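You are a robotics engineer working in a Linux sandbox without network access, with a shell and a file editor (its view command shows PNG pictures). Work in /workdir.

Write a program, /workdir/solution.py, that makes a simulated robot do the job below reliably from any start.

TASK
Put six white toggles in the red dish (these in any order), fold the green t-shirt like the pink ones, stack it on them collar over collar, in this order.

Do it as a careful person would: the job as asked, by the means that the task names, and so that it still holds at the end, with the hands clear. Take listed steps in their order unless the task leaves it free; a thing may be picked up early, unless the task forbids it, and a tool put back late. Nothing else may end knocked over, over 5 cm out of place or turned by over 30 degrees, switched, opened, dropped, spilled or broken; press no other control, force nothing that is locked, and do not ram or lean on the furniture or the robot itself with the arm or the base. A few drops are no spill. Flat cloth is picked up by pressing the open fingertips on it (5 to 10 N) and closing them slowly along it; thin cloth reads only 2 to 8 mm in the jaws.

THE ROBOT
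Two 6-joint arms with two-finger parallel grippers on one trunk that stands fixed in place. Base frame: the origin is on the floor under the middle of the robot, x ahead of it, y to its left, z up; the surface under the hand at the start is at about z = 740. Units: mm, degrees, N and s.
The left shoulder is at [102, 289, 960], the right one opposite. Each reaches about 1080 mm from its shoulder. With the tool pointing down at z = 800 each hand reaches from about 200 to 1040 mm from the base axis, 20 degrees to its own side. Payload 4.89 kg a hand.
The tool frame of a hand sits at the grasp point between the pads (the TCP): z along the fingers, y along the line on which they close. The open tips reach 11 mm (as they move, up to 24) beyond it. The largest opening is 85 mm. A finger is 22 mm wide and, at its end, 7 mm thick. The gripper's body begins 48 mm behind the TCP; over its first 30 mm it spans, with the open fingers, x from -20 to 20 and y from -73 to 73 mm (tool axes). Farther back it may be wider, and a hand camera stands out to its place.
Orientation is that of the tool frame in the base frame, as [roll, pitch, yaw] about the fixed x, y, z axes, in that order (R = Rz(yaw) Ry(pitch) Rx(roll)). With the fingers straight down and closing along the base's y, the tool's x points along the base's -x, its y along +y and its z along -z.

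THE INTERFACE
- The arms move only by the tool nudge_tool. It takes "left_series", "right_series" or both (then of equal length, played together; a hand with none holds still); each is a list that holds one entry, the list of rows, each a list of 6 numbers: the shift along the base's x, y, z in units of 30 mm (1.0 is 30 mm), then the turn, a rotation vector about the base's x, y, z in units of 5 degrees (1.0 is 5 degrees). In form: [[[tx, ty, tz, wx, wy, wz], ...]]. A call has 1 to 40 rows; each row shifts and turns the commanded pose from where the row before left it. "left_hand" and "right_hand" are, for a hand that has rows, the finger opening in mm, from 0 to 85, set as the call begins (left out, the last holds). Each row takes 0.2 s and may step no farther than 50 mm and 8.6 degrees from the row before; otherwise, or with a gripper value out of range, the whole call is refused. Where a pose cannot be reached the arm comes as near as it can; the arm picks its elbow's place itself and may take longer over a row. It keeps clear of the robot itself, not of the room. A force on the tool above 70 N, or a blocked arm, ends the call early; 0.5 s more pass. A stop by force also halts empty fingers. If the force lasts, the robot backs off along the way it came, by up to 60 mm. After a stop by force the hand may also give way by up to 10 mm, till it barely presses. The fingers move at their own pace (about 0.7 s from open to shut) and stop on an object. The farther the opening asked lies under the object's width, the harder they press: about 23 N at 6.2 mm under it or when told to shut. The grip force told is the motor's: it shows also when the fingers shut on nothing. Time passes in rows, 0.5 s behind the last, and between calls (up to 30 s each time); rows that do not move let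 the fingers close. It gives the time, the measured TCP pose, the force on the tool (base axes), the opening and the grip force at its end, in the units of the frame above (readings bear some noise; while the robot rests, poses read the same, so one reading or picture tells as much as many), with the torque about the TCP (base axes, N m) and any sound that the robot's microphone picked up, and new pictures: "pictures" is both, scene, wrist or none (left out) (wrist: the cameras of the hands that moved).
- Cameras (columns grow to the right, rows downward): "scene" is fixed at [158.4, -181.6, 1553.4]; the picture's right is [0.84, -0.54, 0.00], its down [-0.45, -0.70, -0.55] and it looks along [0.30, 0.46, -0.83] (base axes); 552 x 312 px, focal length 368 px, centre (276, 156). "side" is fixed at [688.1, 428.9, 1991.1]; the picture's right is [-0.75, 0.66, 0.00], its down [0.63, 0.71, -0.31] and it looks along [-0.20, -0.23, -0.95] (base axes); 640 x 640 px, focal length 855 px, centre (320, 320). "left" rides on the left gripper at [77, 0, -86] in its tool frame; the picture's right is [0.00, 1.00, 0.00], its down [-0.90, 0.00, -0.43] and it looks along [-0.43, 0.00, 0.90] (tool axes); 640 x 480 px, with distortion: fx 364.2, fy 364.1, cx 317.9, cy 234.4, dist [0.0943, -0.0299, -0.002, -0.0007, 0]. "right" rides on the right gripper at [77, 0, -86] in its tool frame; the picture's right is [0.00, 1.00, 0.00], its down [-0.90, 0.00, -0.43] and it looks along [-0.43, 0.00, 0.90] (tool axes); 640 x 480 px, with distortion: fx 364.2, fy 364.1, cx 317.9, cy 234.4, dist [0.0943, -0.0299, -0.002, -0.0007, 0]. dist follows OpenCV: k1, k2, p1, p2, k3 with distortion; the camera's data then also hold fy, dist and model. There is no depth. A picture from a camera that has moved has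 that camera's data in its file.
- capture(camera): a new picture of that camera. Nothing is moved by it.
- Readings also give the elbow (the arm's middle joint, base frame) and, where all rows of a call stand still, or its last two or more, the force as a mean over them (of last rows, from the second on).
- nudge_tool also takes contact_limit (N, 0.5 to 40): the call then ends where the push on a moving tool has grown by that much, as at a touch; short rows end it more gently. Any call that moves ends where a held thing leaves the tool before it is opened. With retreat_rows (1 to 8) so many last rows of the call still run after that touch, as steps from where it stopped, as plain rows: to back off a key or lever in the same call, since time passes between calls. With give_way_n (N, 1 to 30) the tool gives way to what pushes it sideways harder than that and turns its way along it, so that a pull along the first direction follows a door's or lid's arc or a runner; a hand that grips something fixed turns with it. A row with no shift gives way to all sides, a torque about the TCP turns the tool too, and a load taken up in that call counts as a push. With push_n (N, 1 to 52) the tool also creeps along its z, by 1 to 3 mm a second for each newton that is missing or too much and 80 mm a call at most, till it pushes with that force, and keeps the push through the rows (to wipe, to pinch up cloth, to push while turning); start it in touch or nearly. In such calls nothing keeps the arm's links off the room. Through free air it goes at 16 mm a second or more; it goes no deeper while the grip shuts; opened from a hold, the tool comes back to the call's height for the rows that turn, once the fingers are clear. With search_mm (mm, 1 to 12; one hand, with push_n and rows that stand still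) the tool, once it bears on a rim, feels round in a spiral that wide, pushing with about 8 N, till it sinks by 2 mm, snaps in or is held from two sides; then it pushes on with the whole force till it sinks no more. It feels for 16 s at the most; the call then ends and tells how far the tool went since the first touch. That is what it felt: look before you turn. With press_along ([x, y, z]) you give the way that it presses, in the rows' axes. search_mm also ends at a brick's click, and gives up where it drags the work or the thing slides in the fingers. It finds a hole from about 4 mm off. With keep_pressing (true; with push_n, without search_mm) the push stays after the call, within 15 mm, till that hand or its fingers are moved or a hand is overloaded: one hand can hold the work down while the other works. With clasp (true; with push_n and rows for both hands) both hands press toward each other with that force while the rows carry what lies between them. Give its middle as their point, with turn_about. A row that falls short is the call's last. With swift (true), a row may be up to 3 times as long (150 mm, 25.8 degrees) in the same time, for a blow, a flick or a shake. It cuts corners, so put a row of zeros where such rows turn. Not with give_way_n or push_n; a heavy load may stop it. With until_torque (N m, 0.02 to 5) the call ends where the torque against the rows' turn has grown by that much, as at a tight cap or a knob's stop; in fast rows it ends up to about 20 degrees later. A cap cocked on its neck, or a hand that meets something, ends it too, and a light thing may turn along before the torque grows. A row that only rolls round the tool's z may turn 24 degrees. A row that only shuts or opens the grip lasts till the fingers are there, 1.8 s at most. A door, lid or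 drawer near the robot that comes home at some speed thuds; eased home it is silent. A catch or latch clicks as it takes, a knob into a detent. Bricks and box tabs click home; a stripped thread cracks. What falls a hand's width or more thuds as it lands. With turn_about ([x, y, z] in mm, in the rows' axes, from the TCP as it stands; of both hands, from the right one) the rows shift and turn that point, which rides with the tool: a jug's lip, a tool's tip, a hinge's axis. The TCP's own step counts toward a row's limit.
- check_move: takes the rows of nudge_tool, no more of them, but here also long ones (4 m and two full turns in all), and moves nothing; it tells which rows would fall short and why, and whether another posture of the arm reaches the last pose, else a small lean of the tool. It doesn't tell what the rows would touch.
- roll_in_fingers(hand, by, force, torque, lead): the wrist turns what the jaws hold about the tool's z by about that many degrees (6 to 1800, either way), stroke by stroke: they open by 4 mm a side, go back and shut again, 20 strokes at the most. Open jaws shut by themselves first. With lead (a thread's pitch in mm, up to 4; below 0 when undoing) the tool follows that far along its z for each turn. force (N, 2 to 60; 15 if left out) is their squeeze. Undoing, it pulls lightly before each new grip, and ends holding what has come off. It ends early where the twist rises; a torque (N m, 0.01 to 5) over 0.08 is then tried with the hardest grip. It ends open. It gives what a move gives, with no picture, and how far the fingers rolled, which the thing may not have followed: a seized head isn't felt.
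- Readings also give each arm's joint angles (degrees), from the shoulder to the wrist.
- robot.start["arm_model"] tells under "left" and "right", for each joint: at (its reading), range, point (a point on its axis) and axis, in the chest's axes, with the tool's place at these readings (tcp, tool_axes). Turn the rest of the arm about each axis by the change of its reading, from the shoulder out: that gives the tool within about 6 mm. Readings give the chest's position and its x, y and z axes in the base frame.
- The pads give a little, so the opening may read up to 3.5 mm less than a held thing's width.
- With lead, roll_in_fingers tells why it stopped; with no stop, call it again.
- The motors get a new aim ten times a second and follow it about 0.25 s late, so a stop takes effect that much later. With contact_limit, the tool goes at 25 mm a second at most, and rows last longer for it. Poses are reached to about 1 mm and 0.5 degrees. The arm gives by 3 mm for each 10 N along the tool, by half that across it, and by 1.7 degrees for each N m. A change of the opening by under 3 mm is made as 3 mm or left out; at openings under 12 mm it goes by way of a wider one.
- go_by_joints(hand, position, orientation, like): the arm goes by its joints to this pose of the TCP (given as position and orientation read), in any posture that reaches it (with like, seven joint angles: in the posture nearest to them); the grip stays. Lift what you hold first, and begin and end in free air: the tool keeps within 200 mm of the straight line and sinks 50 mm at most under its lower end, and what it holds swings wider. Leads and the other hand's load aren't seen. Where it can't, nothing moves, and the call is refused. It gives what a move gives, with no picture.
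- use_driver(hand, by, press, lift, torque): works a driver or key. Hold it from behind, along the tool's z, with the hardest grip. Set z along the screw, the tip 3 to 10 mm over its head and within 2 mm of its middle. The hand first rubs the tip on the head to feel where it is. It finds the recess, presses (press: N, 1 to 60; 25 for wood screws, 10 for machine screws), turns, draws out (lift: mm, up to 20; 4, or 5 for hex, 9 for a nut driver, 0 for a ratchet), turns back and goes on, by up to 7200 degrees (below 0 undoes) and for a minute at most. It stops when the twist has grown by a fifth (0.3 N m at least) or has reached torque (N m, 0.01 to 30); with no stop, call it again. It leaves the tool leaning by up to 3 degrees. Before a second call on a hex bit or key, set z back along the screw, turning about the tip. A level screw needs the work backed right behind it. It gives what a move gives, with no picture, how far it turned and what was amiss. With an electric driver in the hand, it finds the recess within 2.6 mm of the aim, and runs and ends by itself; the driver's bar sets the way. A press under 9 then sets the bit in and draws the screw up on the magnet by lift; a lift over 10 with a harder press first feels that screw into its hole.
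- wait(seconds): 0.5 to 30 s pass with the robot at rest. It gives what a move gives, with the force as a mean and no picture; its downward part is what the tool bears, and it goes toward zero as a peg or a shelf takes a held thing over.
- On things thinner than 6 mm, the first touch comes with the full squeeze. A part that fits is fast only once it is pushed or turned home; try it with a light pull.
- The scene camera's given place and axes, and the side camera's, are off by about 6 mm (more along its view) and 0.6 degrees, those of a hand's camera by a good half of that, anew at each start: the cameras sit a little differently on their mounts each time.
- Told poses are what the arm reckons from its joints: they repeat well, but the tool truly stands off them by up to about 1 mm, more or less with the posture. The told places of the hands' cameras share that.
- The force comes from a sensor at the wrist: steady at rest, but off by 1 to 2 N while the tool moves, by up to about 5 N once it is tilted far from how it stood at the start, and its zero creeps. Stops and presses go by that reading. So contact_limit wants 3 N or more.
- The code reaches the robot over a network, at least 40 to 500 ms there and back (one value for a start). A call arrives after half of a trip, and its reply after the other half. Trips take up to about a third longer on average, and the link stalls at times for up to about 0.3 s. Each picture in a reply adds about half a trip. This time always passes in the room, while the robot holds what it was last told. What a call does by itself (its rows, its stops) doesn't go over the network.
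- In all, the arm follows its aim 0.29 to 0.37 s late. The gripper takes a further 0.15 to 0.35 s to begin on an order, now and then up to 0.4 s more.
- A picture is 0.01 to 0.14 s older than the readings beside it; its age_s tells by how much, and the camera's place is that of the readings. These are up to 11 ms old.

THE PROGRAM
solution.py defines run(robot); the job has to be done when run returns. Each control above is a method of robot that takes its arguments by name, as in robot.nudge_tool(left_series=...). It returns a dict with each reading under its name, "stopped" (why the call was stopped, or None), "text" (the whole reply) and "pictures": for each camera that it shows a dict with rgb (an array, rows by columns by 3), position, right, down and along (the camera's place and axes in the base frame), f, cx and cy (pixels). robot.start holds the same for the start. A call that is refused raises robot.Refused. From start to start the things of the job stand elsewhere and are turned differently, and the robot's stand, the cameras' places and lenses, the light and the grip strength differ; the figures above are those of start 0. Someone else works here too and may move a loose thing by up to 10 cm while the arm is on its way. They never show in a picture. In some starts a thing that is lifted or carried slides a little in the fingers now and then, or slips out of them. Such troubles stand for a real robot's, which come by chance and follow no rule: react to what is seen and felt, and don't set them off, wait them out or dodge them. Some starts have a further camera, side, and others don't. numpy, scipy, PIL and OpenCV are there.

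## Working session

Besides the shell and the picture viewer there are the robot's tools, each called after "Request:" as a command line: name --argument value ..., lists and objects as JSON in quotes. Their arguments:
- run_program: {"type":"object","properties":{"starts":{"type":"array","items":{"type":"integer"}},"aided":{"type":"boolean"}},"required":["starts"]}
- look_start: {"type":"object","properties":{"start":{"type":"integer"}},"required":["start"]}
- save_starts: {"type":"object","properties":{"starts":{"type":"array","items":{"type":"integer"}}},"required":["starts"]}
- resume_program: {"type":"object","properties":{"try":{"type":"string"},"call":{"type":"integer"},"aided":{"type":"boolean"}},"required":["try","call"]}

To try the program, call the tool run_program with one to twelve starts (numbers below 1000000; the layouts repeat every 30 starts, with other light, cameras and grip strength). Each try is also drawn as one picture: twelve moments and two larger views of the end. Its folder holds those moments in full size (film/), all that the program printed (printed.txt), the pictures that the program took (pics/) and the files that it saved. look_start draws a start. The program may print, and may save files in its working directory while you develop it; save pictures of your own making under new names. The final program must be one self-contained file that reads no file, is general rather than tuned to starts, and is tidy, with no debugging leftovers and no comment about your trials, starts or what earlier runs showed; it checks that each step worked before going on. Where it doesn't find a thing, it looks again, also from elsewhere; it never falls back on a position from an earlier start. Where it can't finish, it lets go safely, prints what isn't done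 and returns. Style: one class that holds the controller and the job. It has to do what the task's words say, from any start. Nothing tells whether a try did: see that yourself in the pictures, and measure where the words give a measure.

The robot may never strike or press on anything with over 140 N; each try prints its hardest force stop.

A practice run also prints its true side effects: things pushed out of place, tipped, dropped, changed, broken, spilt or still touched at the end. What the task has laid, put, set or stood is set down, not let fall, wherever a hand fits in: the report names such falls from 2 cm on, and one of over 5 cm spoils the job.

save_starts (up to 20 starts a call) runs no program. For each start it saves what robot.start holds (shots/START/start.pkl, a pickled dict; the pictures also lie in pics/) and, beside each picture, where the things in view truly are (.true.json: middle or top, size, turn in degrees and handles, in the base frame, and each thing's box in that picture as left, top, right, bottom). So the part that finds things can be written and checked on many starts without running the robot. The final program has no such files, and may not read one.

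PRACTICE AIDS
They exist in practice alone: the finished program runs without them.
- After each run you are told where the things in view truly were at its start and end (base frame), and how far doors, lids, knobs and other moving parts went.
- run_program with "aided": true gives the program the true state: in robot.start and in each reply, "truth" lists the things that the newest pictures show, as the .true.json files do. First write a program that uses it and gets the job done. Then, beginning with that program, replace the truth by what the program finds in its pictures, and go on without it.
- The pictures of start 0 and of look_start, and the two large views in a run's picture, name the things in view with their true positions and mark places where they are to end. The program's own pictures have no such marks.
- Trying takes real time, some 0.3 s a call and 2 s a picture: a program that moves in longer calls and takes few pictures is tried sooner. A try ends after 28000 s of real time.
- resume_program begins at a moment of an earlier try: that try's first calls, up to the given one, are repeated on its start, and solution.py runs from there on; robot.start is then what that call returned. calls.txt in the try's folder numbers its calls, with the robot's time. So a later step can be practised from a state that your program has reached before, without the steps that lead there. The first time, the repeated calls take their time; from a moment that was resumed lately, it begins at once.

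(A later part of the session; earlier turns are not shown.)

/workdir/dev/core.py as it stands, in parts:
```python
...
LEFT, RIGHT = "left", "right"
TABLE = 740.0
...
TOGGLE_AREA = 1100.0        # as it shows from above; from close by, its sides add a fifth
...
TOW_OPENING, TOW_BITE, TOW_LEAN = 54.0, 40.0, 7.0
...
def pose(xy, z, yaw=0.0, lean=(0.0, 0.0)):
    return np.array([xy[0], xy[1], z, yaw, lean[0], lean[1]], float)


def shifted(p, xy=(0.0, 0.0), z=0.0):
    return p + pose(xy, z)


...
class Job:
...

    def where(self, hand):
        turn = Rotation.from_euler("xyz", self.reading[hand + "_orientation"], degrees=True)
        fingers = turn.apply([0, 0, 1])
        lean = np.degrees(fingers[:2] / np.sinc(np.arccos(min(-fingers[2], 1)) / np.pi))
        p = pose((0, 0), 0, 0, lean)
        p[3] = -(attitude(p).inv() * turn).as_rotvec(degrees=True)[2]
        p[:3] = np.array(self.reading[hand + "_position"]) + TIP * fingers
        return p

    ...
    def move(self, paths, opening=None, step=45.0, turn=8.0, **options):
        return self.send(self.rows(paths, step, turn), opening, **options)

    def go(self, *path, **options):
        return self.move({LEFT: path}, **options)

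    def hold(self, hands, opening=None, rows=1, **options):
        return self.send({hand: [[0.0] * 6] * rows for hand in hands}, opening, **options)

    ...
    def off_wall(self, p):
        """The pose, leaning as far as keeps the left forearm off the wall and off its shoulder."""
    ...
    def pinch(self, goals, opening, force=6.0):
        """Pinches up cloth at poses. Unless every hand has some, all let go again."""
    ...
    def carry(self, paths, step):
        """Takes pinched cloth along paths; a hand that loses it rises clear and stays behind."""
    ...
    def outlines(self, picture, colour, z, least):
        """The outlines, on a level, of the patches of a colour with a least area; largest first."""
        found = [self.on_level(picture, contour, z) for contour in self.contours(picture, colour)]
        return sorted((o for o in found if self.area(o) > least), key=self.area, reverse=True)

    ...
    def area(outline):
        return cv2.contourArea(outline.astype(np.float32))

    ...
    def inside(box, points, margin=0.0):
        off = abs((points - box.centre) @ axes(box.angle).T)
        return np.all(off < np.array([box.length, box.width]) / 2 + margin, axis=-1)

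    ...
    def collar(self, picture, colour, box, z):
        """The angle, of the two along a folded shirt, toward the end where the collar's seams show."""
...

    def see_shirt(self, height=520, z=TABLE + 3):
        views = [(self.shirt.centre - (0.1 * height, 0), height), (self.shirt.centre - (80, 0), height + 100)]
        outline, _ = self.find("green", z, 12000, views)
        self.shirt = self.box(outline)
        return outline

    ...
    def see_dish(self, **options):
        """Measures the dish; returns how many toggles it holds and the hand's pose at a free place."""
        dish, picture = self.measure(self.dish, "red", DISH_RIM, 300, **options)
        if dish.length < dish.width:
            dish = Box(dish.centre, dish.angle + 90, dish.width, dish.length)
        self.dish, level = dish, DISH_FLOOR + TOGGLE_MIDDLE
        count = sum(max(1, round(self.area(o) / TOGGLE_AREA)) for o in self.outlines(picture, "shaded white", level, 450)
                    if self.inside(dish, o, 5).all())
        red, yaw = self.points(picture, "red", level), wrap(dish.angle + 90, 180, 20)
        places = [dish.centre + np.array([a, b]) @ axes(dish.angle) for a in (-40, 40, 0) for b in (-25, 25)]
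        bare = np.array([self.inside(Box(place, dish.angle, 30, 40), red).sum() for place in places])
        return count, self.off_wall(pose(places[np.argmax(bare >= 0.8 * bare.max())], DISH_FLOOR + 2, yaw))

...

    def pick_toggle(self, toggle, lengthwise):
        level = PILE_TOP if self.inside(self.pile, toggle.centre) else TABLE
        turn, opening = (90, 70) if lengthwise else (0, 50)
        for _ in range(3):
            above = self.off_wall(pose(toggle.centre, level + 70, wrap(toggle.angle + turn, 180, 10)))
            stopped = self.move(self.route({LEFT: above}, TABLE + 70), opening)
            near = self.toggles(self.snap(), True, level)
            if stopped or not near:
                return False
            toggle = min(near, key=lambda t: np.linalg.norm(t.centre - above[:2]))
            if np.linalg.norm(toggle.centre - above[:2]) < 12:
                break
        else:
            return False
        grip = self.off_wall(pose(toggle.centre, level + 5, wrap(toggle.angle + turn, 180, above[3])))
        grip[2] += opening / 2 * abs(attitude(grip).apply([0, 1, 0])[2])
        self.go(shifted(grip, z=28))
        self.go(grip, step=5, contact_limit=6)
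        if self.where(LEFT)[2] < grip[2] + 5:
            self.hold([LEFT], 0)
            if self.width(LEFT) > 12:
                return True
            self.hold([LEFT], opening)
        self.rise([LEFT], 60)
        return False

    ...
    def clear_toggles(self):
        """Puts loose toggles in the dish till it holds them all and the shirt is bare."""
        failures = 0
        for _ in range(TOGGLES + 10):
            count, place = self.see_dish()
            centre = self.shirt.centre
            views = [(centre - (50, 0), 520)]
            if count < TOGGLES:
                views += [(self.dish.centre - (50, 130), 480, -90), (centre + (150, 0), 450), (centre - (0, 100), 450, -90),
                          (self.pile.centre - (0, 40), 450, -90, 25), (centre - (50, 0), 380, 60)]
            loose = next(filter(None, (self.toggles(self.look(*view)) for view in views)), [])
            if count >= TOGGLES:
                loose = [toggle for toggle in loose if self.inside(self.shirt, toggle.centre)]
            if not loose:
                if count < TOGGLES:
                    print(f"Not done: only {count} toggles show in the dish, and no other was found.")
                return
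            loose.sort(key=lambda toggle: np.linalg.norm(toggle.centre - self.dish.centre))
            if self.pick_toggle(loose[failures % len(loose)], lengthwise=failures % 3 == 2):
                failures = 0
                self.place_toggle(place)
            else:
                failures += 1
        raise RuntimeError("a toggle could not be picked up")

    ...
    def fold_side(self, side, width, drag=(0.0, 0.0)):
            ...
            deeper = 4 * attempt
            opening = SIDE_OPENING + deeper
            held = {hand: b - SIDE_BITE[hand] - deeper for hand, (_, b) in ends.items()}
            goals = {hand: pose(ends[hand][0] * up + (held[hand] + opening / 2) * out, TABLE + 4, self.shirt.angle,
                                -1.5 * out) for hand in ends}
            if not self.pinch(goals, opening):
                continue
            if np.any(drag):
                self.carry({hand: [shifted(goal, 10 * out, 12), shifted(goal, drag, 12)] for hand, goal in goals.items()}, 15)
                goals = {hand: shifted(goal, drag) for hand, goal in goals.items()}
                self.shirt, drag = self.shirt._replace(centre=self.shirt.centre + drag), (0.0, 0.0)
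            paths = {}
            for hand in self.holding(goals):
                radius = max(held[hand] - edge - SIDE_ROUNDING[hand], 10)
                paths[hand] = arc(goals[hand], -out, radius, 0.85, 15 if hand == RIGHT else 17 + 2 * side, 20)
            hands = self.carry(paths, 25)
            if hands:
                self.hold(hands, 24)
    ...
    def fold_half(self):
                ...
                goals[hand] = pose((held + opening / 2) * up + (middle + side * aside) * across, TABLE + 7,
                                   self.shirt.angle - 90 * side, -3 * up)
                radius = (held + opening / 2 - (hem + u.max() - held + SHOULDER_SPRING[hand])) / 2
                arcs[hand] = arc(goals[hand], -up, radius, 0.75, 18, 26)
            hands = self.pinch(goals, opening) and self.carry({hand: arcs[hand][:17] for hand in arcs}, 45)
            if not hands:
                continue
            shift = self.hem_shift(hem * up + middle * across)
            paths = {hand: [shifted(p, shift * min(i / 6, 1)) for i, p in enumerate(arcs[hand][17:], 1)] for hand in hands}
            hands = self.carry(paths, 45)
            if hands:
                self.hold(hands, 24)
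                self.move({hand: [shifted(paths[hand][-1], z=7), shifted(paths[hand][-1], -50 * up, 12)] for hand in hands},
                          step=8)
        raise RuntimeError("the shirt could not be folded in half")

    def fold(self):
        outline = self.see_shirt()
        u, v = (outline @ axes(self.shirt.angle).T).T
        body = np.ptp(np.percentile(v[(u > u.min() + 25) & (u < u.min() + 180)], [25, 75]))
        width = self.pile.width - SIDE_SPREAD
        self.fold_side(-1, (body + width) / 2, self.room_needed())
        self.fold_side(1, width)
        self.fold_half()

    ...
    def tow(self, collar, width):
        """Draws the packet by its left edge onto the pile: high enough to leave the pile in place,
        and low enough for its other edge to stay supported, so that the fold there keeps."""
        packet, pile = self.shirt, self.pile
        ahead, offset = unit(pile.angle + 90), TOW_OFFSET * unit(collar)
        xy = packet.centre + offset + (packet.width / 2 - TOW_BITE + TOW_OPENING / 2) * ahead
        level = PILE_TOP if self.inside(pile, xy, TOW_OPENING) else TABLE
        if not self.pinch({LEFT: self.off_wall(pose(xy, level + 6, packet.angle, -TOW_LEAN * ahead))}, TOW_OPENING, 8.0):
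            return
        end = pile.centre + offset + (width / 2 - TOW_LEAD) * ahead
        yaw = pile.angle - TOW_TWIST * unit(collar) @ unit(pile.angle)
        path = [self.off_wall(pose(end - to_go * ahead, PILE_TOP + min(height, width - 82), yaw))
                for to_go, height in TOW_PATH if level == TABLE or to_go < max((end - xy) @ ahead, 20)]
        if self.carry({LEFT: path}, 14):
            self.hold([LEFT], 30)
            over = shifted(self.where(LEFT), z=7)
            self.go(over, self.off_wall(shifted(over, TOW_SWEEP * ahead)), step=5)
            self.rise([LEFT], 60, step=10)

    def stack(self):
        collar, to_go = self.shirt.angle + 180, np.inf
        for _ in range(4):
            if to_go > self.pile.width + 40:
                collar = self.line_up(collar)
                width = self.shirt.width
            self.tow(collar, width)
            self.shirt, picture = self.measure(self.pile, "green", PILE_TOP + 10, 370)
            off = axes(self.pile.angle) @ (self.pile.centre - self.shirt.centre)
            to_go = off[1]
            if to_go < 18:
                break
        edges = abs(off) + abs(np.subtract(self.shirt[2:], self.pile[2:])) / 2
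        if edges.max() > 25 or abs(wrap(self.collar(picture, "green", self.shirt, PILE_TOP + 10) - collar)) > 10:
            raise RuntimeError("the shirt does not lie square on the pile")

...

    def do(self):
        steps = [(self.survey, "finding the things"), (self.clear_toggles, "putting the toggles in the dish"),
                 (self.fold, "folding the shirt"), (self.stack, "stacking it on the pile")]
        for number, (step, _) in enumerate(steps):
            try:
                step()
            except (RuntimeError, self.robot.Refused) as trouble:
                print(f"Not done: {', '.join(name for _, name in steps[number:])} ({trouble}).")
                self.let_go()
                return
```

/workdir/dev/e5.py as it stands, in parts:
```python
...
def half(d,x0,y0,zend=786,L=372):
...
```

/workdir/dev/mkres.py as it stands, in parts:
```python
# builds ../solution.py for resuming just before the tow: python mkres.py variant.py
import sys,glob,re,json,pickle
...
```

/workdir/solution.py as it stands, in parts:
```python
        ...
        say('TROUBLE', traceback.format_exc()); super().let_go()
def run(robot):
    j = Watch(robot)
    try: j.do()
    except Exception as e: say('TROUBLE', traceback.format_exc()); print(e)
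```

View /tmp/m2.png

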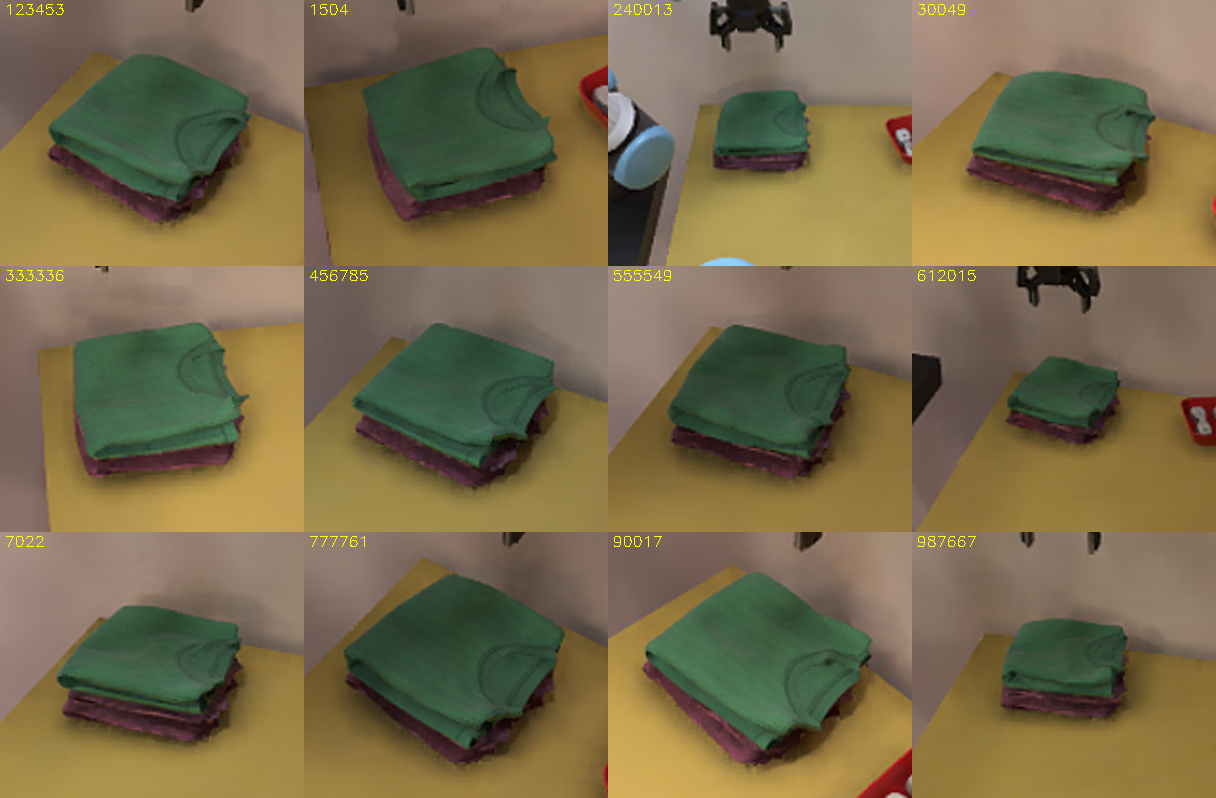

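```bash
cd /workdir/dev; cp core.py core_v3.py; python - <<'E'
s=open('core.py').read()
def rep(a,b):
    global s
    assert s.count(a)==1,(s.count(a),a)
    s=s.replace(a,b)
rep('''        count = sum(max(1, round(self.area(o) / TOGGLE_AREA)) for o in self.outlines(picture, "shaded white", level, 450)
                    if self.inside(dish, o, 5).all())
''','''        whites = self.outlines(picture, "shaded white", level, 450)
        count = sum(max(1, round(self.area(o) / TOGGLE_AREA)) for o in whites if self.inside(dish, o, 5).all())
''')
rep('''                views += [(self.dish.centre - (50, 130), 480, -90), (centre + (150, 0), 450), (centre - (0, 100), 450, -90),
                          (self.pile.centre - (0, 40), 450, -90, 25), (centre - (50, 0), 380, 60)]
''','''                views += [(self.dish.centre - (50, 130), 480, -90), (centre + (150, 0), 450),
                          (centre - (0, 100), 450, -90), (self.pile.centre - (0, 40), 450, -90, 25),
                          (centre - (50, 0), 380, 60)]
''')
rep('''                self.carry({hand: [shifted(goal, 10 * out, 12), shifted(goal, drag, 12)] for hand, goal in goals.items()}, 15)
''','''                self.carry({hand: [shifted(p, 10 * out, 12), shifted(p, drag, 12)] for hand, p in goals.items()}, 15)
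''')
rep('''            paths = {hand: [shifted(p, shift * min(i / 6, 1)) for i, p in enumerate(arcs[hand][17:], 1)] for hand in hands}
            hands = self.carry(paths, 45)
            if hands:
                self.hold(hands, 24)
                self.move({hand: [shifted(paths[hand][-1], z=7), shifted(paths[hand][-1], -50 * up, 12)] for hand in hands},
                          step=8)
''','''            paths = {hand: [shifted(p, shift * min(i / 6, 1)) for i, p in enumerate(arcs[hand][17:], 1)]
                     for hand in hands}
            ends = {hand: paths[hand][-1] for hand in self.carry(paths, 45)}
            if ends:
                self.hold(ends, 24)
                self.move({hand: [shifted(p, z=7), shifted(p, -50 * up, 12)] for hand, p in ends.items()}, step=8)
''')
rep('''        if not self.pinch({LEFT: self.off_wall(pose(xy, level + 6, packet.angle, -TOW_LEAN * ahead))}, TOW_OPENING, 8.0):
''','''        grip = self.off_wall(pose(xy, level + 6, packet.angle, -TOW_LEAN * ahead))
        if not self.pinch({LEFT: grip}, TOW_OPENING, 8.0):
''')
rep('''    def pick_toggle(self, toggle, lengthwise):
''','''    def pick_toggle(self, toggle, lengthwise):
        """Looks at a toggle from close by and grips it; returns whether the hand has it."""
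''')
rep('''    def fold(self):
''','''    def fold(self):
        """Folds the shirt to the pile's size: the right side, the left side, then in half."""
''')
rep('''    def stack(self):
''','''    def stack(self):
        """Draws the packet onto the pile, again if it falls short, and checks its edges and collar."""
''')
rep('''    def see_shirt(self, height=520, z=TABLE + 3):
''','''    def see_shirt(self, height=520, z=TABLE + 3):
        """Measures the shirt; returns its outline."""
''')
rep('''    def where(self, hand):
''','''    def where(self, hand):
        """A hand's pose by the last reading."""
''')
rep('''    def do(self):
''','''    def do(self):
        """Takes the steps in order; at one that fails, says what is left undone and lets go."""
''')
open('core.py','w').write(s)
open('../solution.py','w').write(s+'\n\ndef run(robot):\n    Job(robot).do()\n')
E
awk 'length>120{print FILENAME": "FNR": "length}' ../solution.py; python -m pyflakes ../solution.py 2>&1 | head; cd ..; python -c "
import solution,re
s=open('solution.py').read()
for n in set(re.findall(r'\b[A-Z][A-Z_]{2,}\b',s))|set(re.findall(r'def (\w+)',s)):
    if len(re.findall(r'\b'+n+r'\b',s))<2: print('once',n)
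"; grep -n "#" solution.py | cut -c1-150; tail -22 solution.py
```

```text
python3.13: No module named pyflakes
once CC_STAT_AREA
once TCP
once KMEANS_PP_CENTERS
once run
once RETR_EXTERNAL
once CHAIN_APPROX_NONE
once __init__
once TERM_CRITERIA_MAX_ITER
21:# The robot.
23:TIP = 24.0                  # shut fingertips beyond the TCP
24:WRIST = 266.0               # from the fingertips back to the wrist's centre
29:# Ranges of hue (degrees) and saturation (0 to 255), and the least brightness (of the median).
40:# The things.
42:TOGGLE_MIDDLE = 12.0        # over what it lies on
43:TOGGLE_AREA = 1100.0        # as it shows from above; from close by, its sides add a fifth
47:# Cloth is pinched at its edge, with one finger beside it and the other a bite's length on it.
49:SIDE_BITE = {LEFT: 25.0, RIGHT: 30.0}       # the left hand takes the cuff, the right one the hem
50:SIDE_ROUNDING = {LEFT: 12.0, RIGHT: -4.0}   # how far a side's edge ends up inside its fold line
51:SIDE_SPREAD = 6.0                           # the folded shirt gets that much wider as it settles
54:SHOULDER_SPRING = {LEFT: 8.0, RIGHT: 1.0}   # a shoulder is let go that much short of the hem
56:TOW_OFFSET = 18.0           # the packet is held toward its collar, which keeps its two halves together,
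57:TOW_TWIST = 9.0             # and the hand turns against the swing that this gives it
58:TOW_LEAD = 28.0             # of the packet's edge over the fingertips, once it is let go
59:TOW_SWEEP = 23.0            # the stroke that lays that edge flat
60:TOW_START = 275.0           # from the pile's middle to the packet's
61:TOW_PATH = ((246, 30), (196, 85), (136, 105), (86, 102), (41, 75), (11, 38), (0, 18))  # to go, height
105:        self.camera_fix = np.zeros(6)       # shift and turn of the left camera, in the tool's axes
106:        self.gains = np.ones(3)             # its white balance
107:        self.wall = None                    # y of the table's left edge
110:    # ------------------------------------------------------------------ moving
256:    # ------------------------------------------------------------------ seeing
447:    # ------------------------------------------------------------------ toggles
566:    # ------------------------------------------------------------------ folding
638:            hem = np.percentile(u, 2) + opening / 2         # the closing fingers draw the shirt along
668:    # ------------------------------------------------------------------ stacking
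736:    # ------------------------------------------------------------------ the job
                break
        edges = abs(off) + abs(np.subtract(self.shirt[2:], self.pile[2:])) / 2
        if edges.max() > 25 or abs(wrap(self.collar(picture, "green", self.shirt, PILE_TOP + 10) - collar)) > 10:
            raise RuntimeError("the shirt does not lie square on the pile")

    # ------------------------------------------------------------------ the job

    def do(self):
        """Takes the steps in order; at one that fails, says what is left undone and lets go."""
        steps = [(self.survey, "finding the things"), (self.clear_toggles, "putting the toggles in the dish"),
                 (self.fold, "folding the shirt"), (self.stack, "stacking it on the pile")]
        for number, (step, _) in enumerate(steps):
            try:
                step()
            except (RuntimeError, self.robot.Refused) as trouble:
                print(f"Not done: {', '.join(name for _, name in steps[number:])} ({trouble}).")
                self.let_go()
                return


def run(robot):
    Job(robot).do()
```

Request:
run_program --starts '[20,3021,45022,600023,54,810025,12026,999987,270028,89]'

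```text
start 20: the program ran to its end; ended at 325 s after 163 calls; force stops 0; side effects: none; picture: runs/042_start20/film.png
truly, at the start (base frame, mm): white toggle middle [415.0, 200.0, 752.0], turned -125.0 degrees; red dish middle [692.0, 617.0, 757.0], turned 140.0 degrees; white toggle middle [405.0, 330.0, 752.0], turned -70.0 degrees; white toggle middle [545.0, 190.0, 752.0], turned -50.0 degrees; white toggle middle [555.0, 335.0, 752.0], turned -105.0 degrees; white toggle middle [615.0, 260.0, 752.0], turned -160.0 degrees; white toggle middle [485.0, 265.0, 752.0], turned -10.0 degrees; green t-shirt middle [545.0, 260.0, 742.0], its own corners (two of the hem, then the upper outer ends) [[340.0, 109.0, 742.0], [340.0, 411.0, 743.0], [646.0, 490.0, 743.0], [646.0, 30.0, 743.0]], the middle of its top edge [725.0, 260.0, 742.0], 100% lying open; folded pink t-shirt middle [460.0, 586.0, 770.0], turned -97.0 degrees; folded pink t-shirt middle [452.0, 579.0, 750.0], turned -100.0 degrees; brown mailer left inner wall middle [455.0, -51.0, 741.0], turned to 0.0 degrees (shut 90.0, open 0.0); brown mailer left wall top middle [455.0, -85.0, 741.0], turned to 0.0 degrees (shut 90.0, open 0.0); brown mailer left outer wall middle [455.0, -120.0, 741.0], turned to -0.0 degrees (shut 90.0, open 0.0); brown mailer left back ear middle [542.0, -130.0, 741.0], turned to 0.0 degrees (shut 90.0, open 0.0); brown mailer left front ear middle [368.0, -130.0, 741.0], turned to -0.0 degrees (shut 90.0, open 0.0); brown mailer left lid wing middle [630.0, -140.0, 741.0], turned to 0.0 degrees (shut 90.0, open 0.0)
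truly, at the end (base frame, mm): white toggle middle [644.0, 626.0, 753.0], turned -40.0 degrees; red dish middle [692.0, 617.0, 757.0], turned 140.0 degrees; white toggle middle [676.0, 664.0, 753.0], turned -40.0 degrees; white toggle middle [710.0, 571.0, 753.0], turned -38.0 degrees; white toggle middle [745.0, 608.0, 753.0], turned -35.0 degrees; white toggle middle [676.0, 597.0, 753.0], turned -40.0 degrees; white toggle middle [707.0, 635.0, 753.0], turned -39.0 degrees; green t-shirt middle [453.0, 584.0, 793.0], its own corners (two of the hem, then the upper outer ends) [[549.0, 619.0, 790.0], [539.0, 531.0, 791.0], [477.0, 613.0, 788.0], [475.0, 548.0, 793.0]], the middle of its top edge [544.0, 581.0, 789.0], 27% lying open; folded pink t-shirt middle [460.0, 586.0, 770.0], turned -97.0 degrees; folded pink t-shirt middle [452.0, 579.0, 750.0], turned -100.0 degrees; brown mailer right outer wall middle [455.0, -360.0, 741.0], turned to -0.0 degrees (shut 90.0, open 0.0); brown mailer right front ear middle [368.0, -350.0, 741.0], turned to -0.0 degrees (shut 90.0, open 0.0); brown mailer right wall top middle [455.0, -395.0, 741.0], turned to 0.0 degrees (shut 90.0, open 0.0); brown mailer middle [455.0, -240.0, 741.0], turned -90.0 degrees; brown mailer front wall middle [367.0, -240.0, 741.0], turned to 0.0 degrees (shut 90.0, open 0.0); brown mailer right inner wall middle [455.0, -429.0, 741.0], turned to 0.0 degrees (shut 90.0, open 0.0)
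truly, parts that move: brown mailer left inner wall turns from 90 (shut) to 0 (open) degrees: 0 at the start, 0 to 0 on the way, 0 at the end; brown mailer left wall top turns from 90 (shut) to 0 (open) degrees: 0 at the start, 0 to 0 on the way, 0 at the end; brown mailer left outer wall turns from 90 (shut) to 0 (open) degrees: -0 at the start, -0 to -0 on the way, -0 at the end; brown mailer left back ear turns from 90 (shut) to 0 (open) degrees: 0 at the start, 0 to 0 on the way, 0 at the end; brown mailer left front ear turns from 90 (shut) to 0 (open) degrees: -0 at the start, -0 to -0 on the way, -0 at the end; brown mailer left lid wing turns from 90 (shut) to 0 (open) degrees: 0 at the start, 0 to 0 on the way, 0 at the end; brown mailer front wall turns from 90 (shut) to 0 (open) degrees: 0 at the start, 0 to 0 on the way, 0 at the end; brown mailer back wall turns from 90 (shut) to 0 (open) degrees: -0 at the start, -0 to -0 on the way, -0 at the end

start 3021: the program ran to its end; ended at 326 s after 157 calls; force stops 0; side effects: none; picture: runs/042_start3021/film.png
truly, at the start (base frame, mm): white toggle middle [648.0, 41.0, 752.0], turned -34.0 degrees; red dish middle [895.0, 452.0, 757.0], turned -128.0 degrees; white toggle middle [507.0, 56.0, 752.0], turned -111.0 degrees; white toggle middle [715.0, 110.0, 752.0], turned -160.0 degrees; white toggle middle [505.0, 180.0, 752.0], turned -70.0 degrees; white toggle middle [591.0, 109.0, 752.0], turned -6.0 degrees; white toggle middle [655.0, 185.0, 752.0], turned -105.0 degrees; green t-shirt middle [645.0, 110.0, 742.0], its own corners (two of the hem, then the upper outer ends) [[440.0, -41.0, 742.0], [440.0, 260.0, 743.0], [746.0, 340.0, 743.0], [746.0, -120.0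, 743.0]], the middle of its top edge [825.0, 110.0, 742.0], 100% lying open; folded pink t-shirt middle [552.0, 460.0, 770.0], turned -86.0 degrees; brown mailer left inner wall middle [555.0, -201.0, 741.0], turned to 0.0 degrees (shut 90.0, open 0.0); folded pink t-shirt middle [547.0, 453.0, 750.0], turned -89.0 degrees; brown mailer left wall top middle [555.0, -235.0, 741.0], turned to 0.0 degrees (shut 90.0, open 0.0); brown mailer left outer wall middle [555.0, -270.0, 741.0], turned to -0.0 degrees (shut 90.0, open 0.0); brown mailer left back ear middle [642.0, -280.0, 741.0], turned to 0.0 degrees (shut 90.0, open 0.0); brown mailer left front ear middle [468.0, -280.0, 741.0], turned to -0.0 degrees (shut 90.0, open 0.0); brown mailer left lid wing middle [730.0, -290.0, 741.0], turned to 0.0 degrees (shut 90.0, open 0.0)
truly, at the end (base frame, mm): white toggle middle [844.0, 433.0, 753.0], turned -129.0 degrees; red dish middle [895.0, 452.0, 757.0], turned -128.0 degrees; white toggle middle [939.0, 471.0, 753.0], turned -130.0 degrees; white toggle middle [897.0, 504.0, 753.0], turned -124.0 degrees; white toggle middle [888.0, 402.0, 753.0], turned -127.0 degrees; white toggle middle [915.0, 440.0, 753.0], turned -126.0 degrees; white toggle middle [875.0, 473.0, 753.0], turned -128.0 degrees; green t-shirt middle [548.0, 464.0, 792.0], its own corners (two of the hem, then the upper outer ends) [[636.0, 520.0, 791.0], [638.0, 422.0, 791.0], [578.0, 491.0, 786.0], [578.0, 430.0, 792.0]], the middle of its top edge [637.0, 486.0, 789.0], 28% lying open; folded pink t-shirt middle [552.0, 461.0, 770.0], turned -86.0 degrees; folded pink t-shirt middle [547.0, 453.0, 750.0], turned -89.0 degrees; brown mailer left front ear middle [468.0, -280.0, 741.0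], turned to -0.0 degrees (shut 90.0, open 0.0); brown mailer front wall middle [467.0, -390.0, 741.0], turned to 0.0 degrees (shut 90.0, open 0.0); brown mailer left outer wall middle [555.0, -270.0, 741.0], turned to -0.0 degrees (shut 90.0, open 0.0); brown mailer middle [555.0, -390.0, 741.0], turned -90.0 degrees; brown mailer left wall top middle [555.0, -235.0, 741.0], turned to 0.0 degrees (shut 90.0, open 0.0); brown mailer right front ear middle [468.0, -500.0, 741.0], turned to -0.0 degrees (shut 90.0, open 0.0)
truly, parts that move: brown mailer left inner wall turns from 90 (shut) to 0 (open) degrees: 0 at the start, 0 to 0 on the way, 0 at the end; brown mailer left wall top turns from 90 (shut) to 0 (open) degrees: 0 at the start, 0 to 0 on the way, 0 at the end; brown mailer left outer wall turns from 90 (shut) to 0 (open) degrees: -0 at the start, -0 to -0 on the way, -0 at the end; brown mailer left back ear turns from 90 (shut) to 0 (open) degrees: 0 at the start, 0 to 0 on the way, 0 at the end; brown mailer left front ear turns from 90 (shut) to 0 (open) degrees: -0 at the start, -0 to -0 on the way, -0 at the end; brown mailer left lid wing turns from 90 (shut) to 0 (open) degrees: 0 at the start, 0 to 0 on the way, 0 at the end; brown mailer front wall turns from 90 (shut) to 0 (open) degrees: 0 at the start, 0 to 0 on the way, 0 at the end; brown mailer right front ear turns from 90 (shut) to 0 (open) degrees: -0 at the start, -0 to -0 on the way, -0 at the end

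start 45022: the program ran to its end; ended at 309 s after 190 calls; force stops 0; side effects: none; picture: runs/042_start45022/film.png
truly, at the start (base frame, mm): white toggle middle [655.0, 385.0, 752.0], turned -105.0 degrees; red dish middle [798.0, 669.0, 757.0], turned -86.0 degrees; white toggle middle [645.0, 240.0, 752.0], turned -50.0 degrees; white toggle middle [515.0, 250.0, 752.0], turned -125.0 degrees; white toggle middle [715.0, 310.0, 752.0], turned -160.0 degrees; white toggle middle [592.0, 310.0, 752.0], turned -7.0 degrees; white toggle middle [505.0, 380.0, 752.0], turned -70.0 degrees; green t-shirt middle [645.0, 310.0, 742.0], its own corners (two of the hem, then the upper outer ends) [[440.0, 159.0, 742.0], [440.0, 461.0, 743.0], [746.0, 540.0, 743.0], [746.0, 80.0, 743.0]], the middle of its top edge [825.0, 310.0, 742.0], 100% lying open; brown mailer left inner wall middle [555.0, -1.0, 741.0], turned to 0.0 degrees (shut 90.0, open 0.0); brown mailer left wall top middle [555.0, -35.0, 741.0], turned to 0.0 degrees (shut 90.0, open 0.0); brown mailer left outer wall middle [555.0, -70.0, 741.0], turned to -0.0 degrees (shut 90.0, open 0.0); brown mailer left back ear middle [642.0, -80.0, 741.0], turned to 0.0 degrees (shut 90.0, open 0.0); brown mailer left front ear middle [468.0, -80.0, 741.0], turned to -0.0 degrees (shut 90.0, open 0.0); brown mailer left lid wing middle [730.0, -90.0, 741.0], turned to 0.0 degrees (shut 90.0, open 0.0); brown mailer middle [555.0, -190.0, 741.0], turned -90.0 degrees; folded pink t-shirt middle [581.0, 654.0, 770.0], turned -96.0 degrees
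truly, at the end (base frame, mm): white toggle middle [827.0, 625.0, 753.0], turned -85.0 degrees; red dish middle [798.0, 665.0, 757.0], turned -86.0 degrees; white toggle middle [821.0, 709.0, 753.0], turned -77.0 degrees; white toggle middle [779.0, 621.0, 753.0], turned -85.0 degrees; white toggle middle [771.0, 708.0, 753.0], turned -83.0 degrees; white toggle middle [822.0, 671.0, 753.0], turned -84.0 degrees; white toggle middle [772.0, 667.0, 753.0], turned -83.0 degrees; green t-shirt middle [573.0, 655.0, 793.0], its own corners (two of the hem, then the upper outer ends) [[663.0, 691.0, 790.0], [661.0, 611.0, 791.0], [599.0, 689.0, 788.0], [594.0, 620.0, 794.0]], the middle of its top edge [666.0, 655.0, 789.0], 27% lying open; folded pink t-shirt middle [581.0, 654.0, 770.0], turned -96.0 degrees; folded pink t-shirt middle [574.0, 647.0, 750.0], turned -98.0 degrees; brown mailer right front ear middle [468.0, -300.0, 741.0], turned to -0.0 degrees (shut 90.0, open 0.0); brown mailer right wall top middle [555.0, -345.0, 741.0], turned to 0.0 degrees (shut 90.0, open 0.0); brown mailer right outer wall middle [555.0, -310.0, 741.0], turned to -0.0 degrees (shut 90.0, open 0.0); brown mailer right inner wall middle [555.0, -379.0, 741.0], turned to 0.0 degrees (shut 90.0, open 0.0); brown mailer front wall middle [467.0, -190.0, 741.0], turned to 0.0 degrees (shut 90.0, open 0.0); black lock pack middle [495.0, -480.0, 748.0], turned -86.0 degrees
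truly, parts that move: brown mailer left inner wall turns from 90 (shut) to 0 (open) degrees: 0 at the start, 0 to 0 on the way, 0 at the end; brown mailer left wall top turns from 90 (shut) to 0 (open) degrees: 0 at the start, 0 to 0 on the way, 0 at the end; brown mailer left outer wall turns from 90 (shut) to 0 (open) degrees: -0 at the start, -0 to -0 on the way, -0 at the end; brown mailer left back ear turns from 90 (shut) to 0 (open) degrees: 0 at the start, 0 to 0 on the way, 0 at the end; brown mailer left front ear turns from 90 (shut) to 0 (open) degrees: -0 at the start, -0 to -0 on the way, -0 at the end; brown mailer left lid wing turns from 90 (shut) to 0 (open) degrees: 0 at the start, 0 to 0 on the way, 0 at the end; brown mailer right outer wall turns from 90 (shut) to 0 (open) degrees: -0 at the start, -0 to -0 on the way, -0 at the end; brown mailer front wall turns from 90 (shut) to 0 (open) degrees: 0 at the start, 0 to 0 on the way, 0 at the end

start 600023: the program ran to its end; ended at 329 s after 164 calls; force stops 0; side effects: none; picture: runs/042_start600023/film.png
truly, at the start (base frame, mm): white toggle middle [492.0, 260.0, 752.0], turned 3.0 degrees; red dish middle [768.0, 557.0, 757.0], turned -13.0 degrees; white toggle middle [405.0, 325.0, 752.0], turned -75.0 degrees; white toggle middle [555.0, 335.0, 752.0], turned -105.0 degrees; white toggle middle [415.0, 200.0, 752.0], turned -125.0 degrees; white toggle middle [543.0, 191.0, 752.0], turned -48.0 degrees; white toggle middle [615.0, 260.0, 752.0], turned -160.0 degrees; green t-shirt middle [545.0, 260.0, 742.0], its own corners (two of the hem, then the upper outer ends) [[340.0, 109.0, 742.0], [340.0, 411.0, 743.0], [646.0, 490.0, 743.0], [646.0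, 30.0, 743.0]], the middle of its top edge [725.0, 260.0, 742.0], 100% lying open; folded pink t-shirt middle [455.0, 608.0, 770.0], turned -92.0 degrees; folded pink t-shirt middle [449.0, 601.0, 750.0], turned -95.0 degrees; brown mailer left inner wall middle [455.0, -51.0, 741.0], turned to 0.0 degrees (shut 90.0, open 0.0); brown mailer left wall top middle [455.0, -85.0, 741.0], turned to 0.0 degrees (shut 90.0, open 0.0); brown mailer left outer wall middle [455.0, -120.0, 741.0], turned to -0.0 degrees (shut 90.0, open 0.0); brown mailer left back ear middle [542.0, -130.0, 741.0], turned to 0.0 degrees (shut 90.0, open 0.0); brown mailer left front ear middle [368.0, -130.0, 741.0], turned to -0.0 degrees (shut 90.0, open 0.0); brown mailer left lid wing middle [630.0, -140.0, 741.0], turned to 0.0 degrees (shut 90.0, open 0.0)
truly, at the end (base frame, mm): white toggle middle [720.0, 545.0, 753.0], turned -13.0 degrees; red dish middle [766.0, 558.0, 757.0], turned -13.0 degrees; white toggle middle [730.0, 594.0, 753.0], turned -13.0 degrees; white toggle middle [804.0, 525.0, 753.0], turned -11.0 degrees; white toggle middle [815.0, 575.0, 753.0], turned -12.0 degrees; white toggle middle [762.0, 533.0, 753.0], turned -13.0 degrees; white toggle middle [772.0, 581.0, 753.0], turned -13.0 degrees; green t-shirt middle [450.0, 609.0, 794.0], its own corners (two of the hem, then the upper outer ends) [[540.0, 645.0, 791.0], [536.0, 583.0, 790.0], [484.0, 623.0, 785.0], [466.0, 573.0, 798.0]], the middle of its top edge [539.0, 614.0, 788.0], 26% lying open; folded pink t-shirt middle [455.0, 609.0, 770.0], turned -92.0 degrees; folded pink t-shirt middle [449.0, 601.0, 750.0], turned -95.0 degrees; brown mailer right outer wall middle [455.0, -360.0, 741.0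], turned to -0.0 degrees (shut 90.0, open 0.0); brown mailer right front ear middle [368.0, -350.0, 741.0], turned to -0.0 degrees (shut 90.0, open 0.0); brown mailer right wall top middle [455.0, -395.0, 741.0], turned to 0.0 degrees (shut 90.0, open 0.0); brown mailer middle [455.0, -240.0, 741.0], turned -90.0 degrees; brown mailer front wall middle [367.0, -240.0, 741.0], turned to 0.0 degrees (shut 90.0, open 0.0); brown mailer right inner wall middle [455.0, -429.0, 741.0], turned to 0.0 degrees (shut 90.0, open 0.0)
truly, parts that move: brown mailer left inner wall turns from 90 (shut) to 0 (open) degrees: 0 at the start, 0 to 0 on the way, 0 at the end; brown mailer left wall top turns from 90 (shut) to 0 (open) degrees: 0 at the start, 0 to 0 on the way, 0 at the end; brown mailer left outer wall turns from 90 (shut) to 0 (open) degrees: -0 at the start, -0 to -0 on the way, -0 at the end; brown mailer left back ear turns from 90 (shut) to 0 (open) degrees: 0 at the start, 0 to 0 on the way, 0 at the end; brown mailer left front ear turns from 90 (shut) to 0 (open) degrees: -0 at the start, -0 to -0 on the way, -0 at the end; brown mailer left lid wing turns from 90 (shut) to 0 (open) degrees: 0 at the start, 0 to 0 on the way, 0 at the end; brown mailer right outer wall turns from 90 (shut) to 0 (open) degrees: -0 at the start, -0 to -0 on the way, -0 at the end; brown mailer right wall top turns from 90 (shut) to 0 (open) degrees: 0 at the start, 0 to 0 on the way, 0 at the end

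start 54: the program ran to its end; ended at 316 s after 154 calls; force stops 0; side effects: none; picture: runs/042_start54/film.png
truly, at the start (base frame, mm): white toggle middle [435.0, 165.0, 752.0], turned -10.0 degrees; red dish middle [776.0, 474.0, 757.0], turned -35.0 degrees; white toggle middle [565.0, 160.0, 752.0], turned -160.0 degrees; white toggle middle [355.0, 230.0, 752.0], turned -70.0 degrees; white toggle middle [495.0, 90.0, 752.0], turned -50.0 degrees; white toggle middle [505.0, 235.0, 752.0], turned -105.0 degrees; white toggle middle [360.0, 102.0, 752.0], turned -120.0 degrees; green t-shirt middle [495.0, 160.0, 742.0], its own corners (two of the hem, then the upper outer ends) [[290.0, 9.0, 742.0], [290.0, 311.0, 743.0], [596.0, 390.0, 743.0], [596.0, -70.0, 743.0]], the middle of its top edge [675.0, 160.0, 742.0], 100% lying open; folded pink t-shirt middle [404.0, 515.0, 770.0], turned -89.0 degrees; folded pink t-shirt middle [400.0, 508.0, 750.0], turned -92.0 degrees; brown mailer left inner wall middle [405.0, -151.0, 741.0], turned to 0.0 degrees (shut 90.0, open 0.0); brown mailer left lid wing middle [580.0, -240.0, 741.0], turned to 0.0 degrees (shut 90.0, open 0.0); brown mailer left back ear middle [492.0, -230.0, 741.0], turned to 0.0 degrees (shut 90.0, open 0.0); brown mailer left wall top middle [405.0, -185.0, 741.0], turned to 0.0 degrees (shut 90.0, open 0.0); brown mailer left outer wall middle [405.0, -220.0, 741.0], turned to -0.0 degrees (shut 90.0, open 0.0); brown mailer left front ear middle [318.0, -230.0, 741.0], turned to -0.0 degrees (shut 90.0, open 0.0)
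truly, at the end (base frame, mm): white toggle middle [730.0, 478.0, 753.0], turned -35.0 degrees; red dish middle [778.0, 473.0, 757.0], turned -35.0 degrees; white toggle middle [759.0, 518.0, 753.0], turned -37.0 degrees; white toggle middle [800.0, 429.0, 753.0], turned -34.0 degrees; white toggle middle [829.0, 470.0, 753.0], turned -32.0 degrees; white toggle middle [763.0, 451.0, 753.0], turned -35.0 degrees; white toggle middle [790.0, 494.0, 753.0], turned -34.0 degrees; green t-shirt middle [398.0, 515.0, 791.0], its own corners (two of the hem, then the upper outer ends) [[488.0, 556.0, 791.0], [491.0, 486.0, 791.0], [410.0, 570.0, 789.0], [418.0, 473.0, 795.0]], the middle of its top edge [493.0, 515.0, 789.0], 27% lying open; folded pink t-shirt middle [404.0, 515.0, 770.0], turned -89.0 degrees; folded pink t-shirt middle [400.0, 508.0, 750.0], turned -92.0 degrees; brown mailer middle [405.0, -340.0, 741.0], turned -90.0 degrees; brown mailer back wall middle [493.0, -340.0, 741.0], turned to -0.0 degrees (shut 90.0, open 0.0); brown mailer front wall middle [317.0, -340.0, 741.0], turned to 0.0 degrees (shut 90.0, open 0.0); brown mailer left outer wall middle [405.0, -220.0, 741.0], turned to -0.0 degrees (shut 90.0, open 0.0); brown mailer left back ear middle [492.0, -230.0, 741.0], turned to 0.0 degrees (shut 90.0, open 0.0); brown mailer right outer wall middle [405.0, -460.0, 741.0], turned to -0.0 degrees (shut 90.0, open 0.0)
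truly, parts that move: brown mailer left inner wall turns from 90 (shut) to 0 (open) degrees: 0 at the start, 0 to 0 on the way, 0 at the end; brown mailer left lid wing turns from 90 (shut) to 0 (open) degrees: 0 at the start, 0 to 0 on the way, 0 at the end; brown mailer left back ear turns from 90 (shut) to 0 (open) degrees: 0 at the start, 0 to 0 on the way, 0 at the end; brown mailer left wall top turns from 90 (shut) to 0 (open) degrees: 0 at the start, 0 to 0 on the way, 0 at the end; brown mailer left outer wall turns from 90 (shut) to 0 (open) degrees: -0 at the start, -0 to -0 on the way, -0 at the end; brown mailer left front ear turns from 90 (shut) to 0 (open) degrees: -0 at the start, -0 to -0 on the way, -0 at the end; brown mailer back wall turns from 90 (shut) to 0 (open) degrees: -0 at the start, -0 to -0 on the way, -0 at the end; brown mailer front wall turns from 90 (shut) to 0 (open) degrees: 0 at the start, 0 to 0 on the way, 0 at the end

start 810025: the program ran to its end; ended at 329 s after 166 calls; force stops 0; side effects: none; picture: runs/042_start810025/film.png
truly, at the start (base frame, mm): white toggle middle [515.0, 160.0, 752.0], turned -160.0 degrees; red dish middle [670.0, 404.0, 757.0], turned 178.0 degrees; white toggle middle [406.0, 347.0, 749.0], turned -97.0 degrees; white toggle middle [307.0, 99.0, 752.0], turned -154.0 degrees; white toggle middle [391.0, 160.0, 752.0], turned -18.0 degrees; white toggle middle [455.0, 235.0, 752.0], turned -105.0 degrees; white toggle middle [445.0, 90.0, 752.0], turned -50.0 degrees; green t-shirt middle [445.0, 160.0, 742.0], its own corners (two of the hem, then the upper outer ends) [[240.0, 9.0, 742.0], [240.0, 311.0, 743.0], [546.0, 390.0, 743.0], [546.0, -70.0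, 743.0]], the middle of its top edge [625.0, 160.0, 742.0], 100% lying open; folded pink t-shirt middle [345.0, 499.0, 770.0], turned -83.0 degrees; folded pink t-shirt middle [340.0, 495.0, 750.0], turned -85.0 degrees; brown mailer left lid wing middle [530.0, -240.0, 741.0], turned to 0.0 degrees (shut 90.0, open 0.0); brown mailer left back ear middle [442.0, -230.0, 741.0], turned to 0.0 degrees (shut 90.0, open 0.0); brown mailer left inner wall middle [355.0, -151.0, 741.0], turned to 0.0 degrees (shut 90.0, open 0.0); brown mailer left wall top middle [355.0, -185.0, 741.0], turned to 0.0 degrees (shut 90.0, open 0.0); brown mailer left outer wall middle [355.0, -220.0, 741.0], turned to -0.0 degrees (shut 90.0, open 0.0); brown mailer lid middle [529.0, -340.0, 741.0], turned to -0.0 degrees (shut 90.0, open 0.0)
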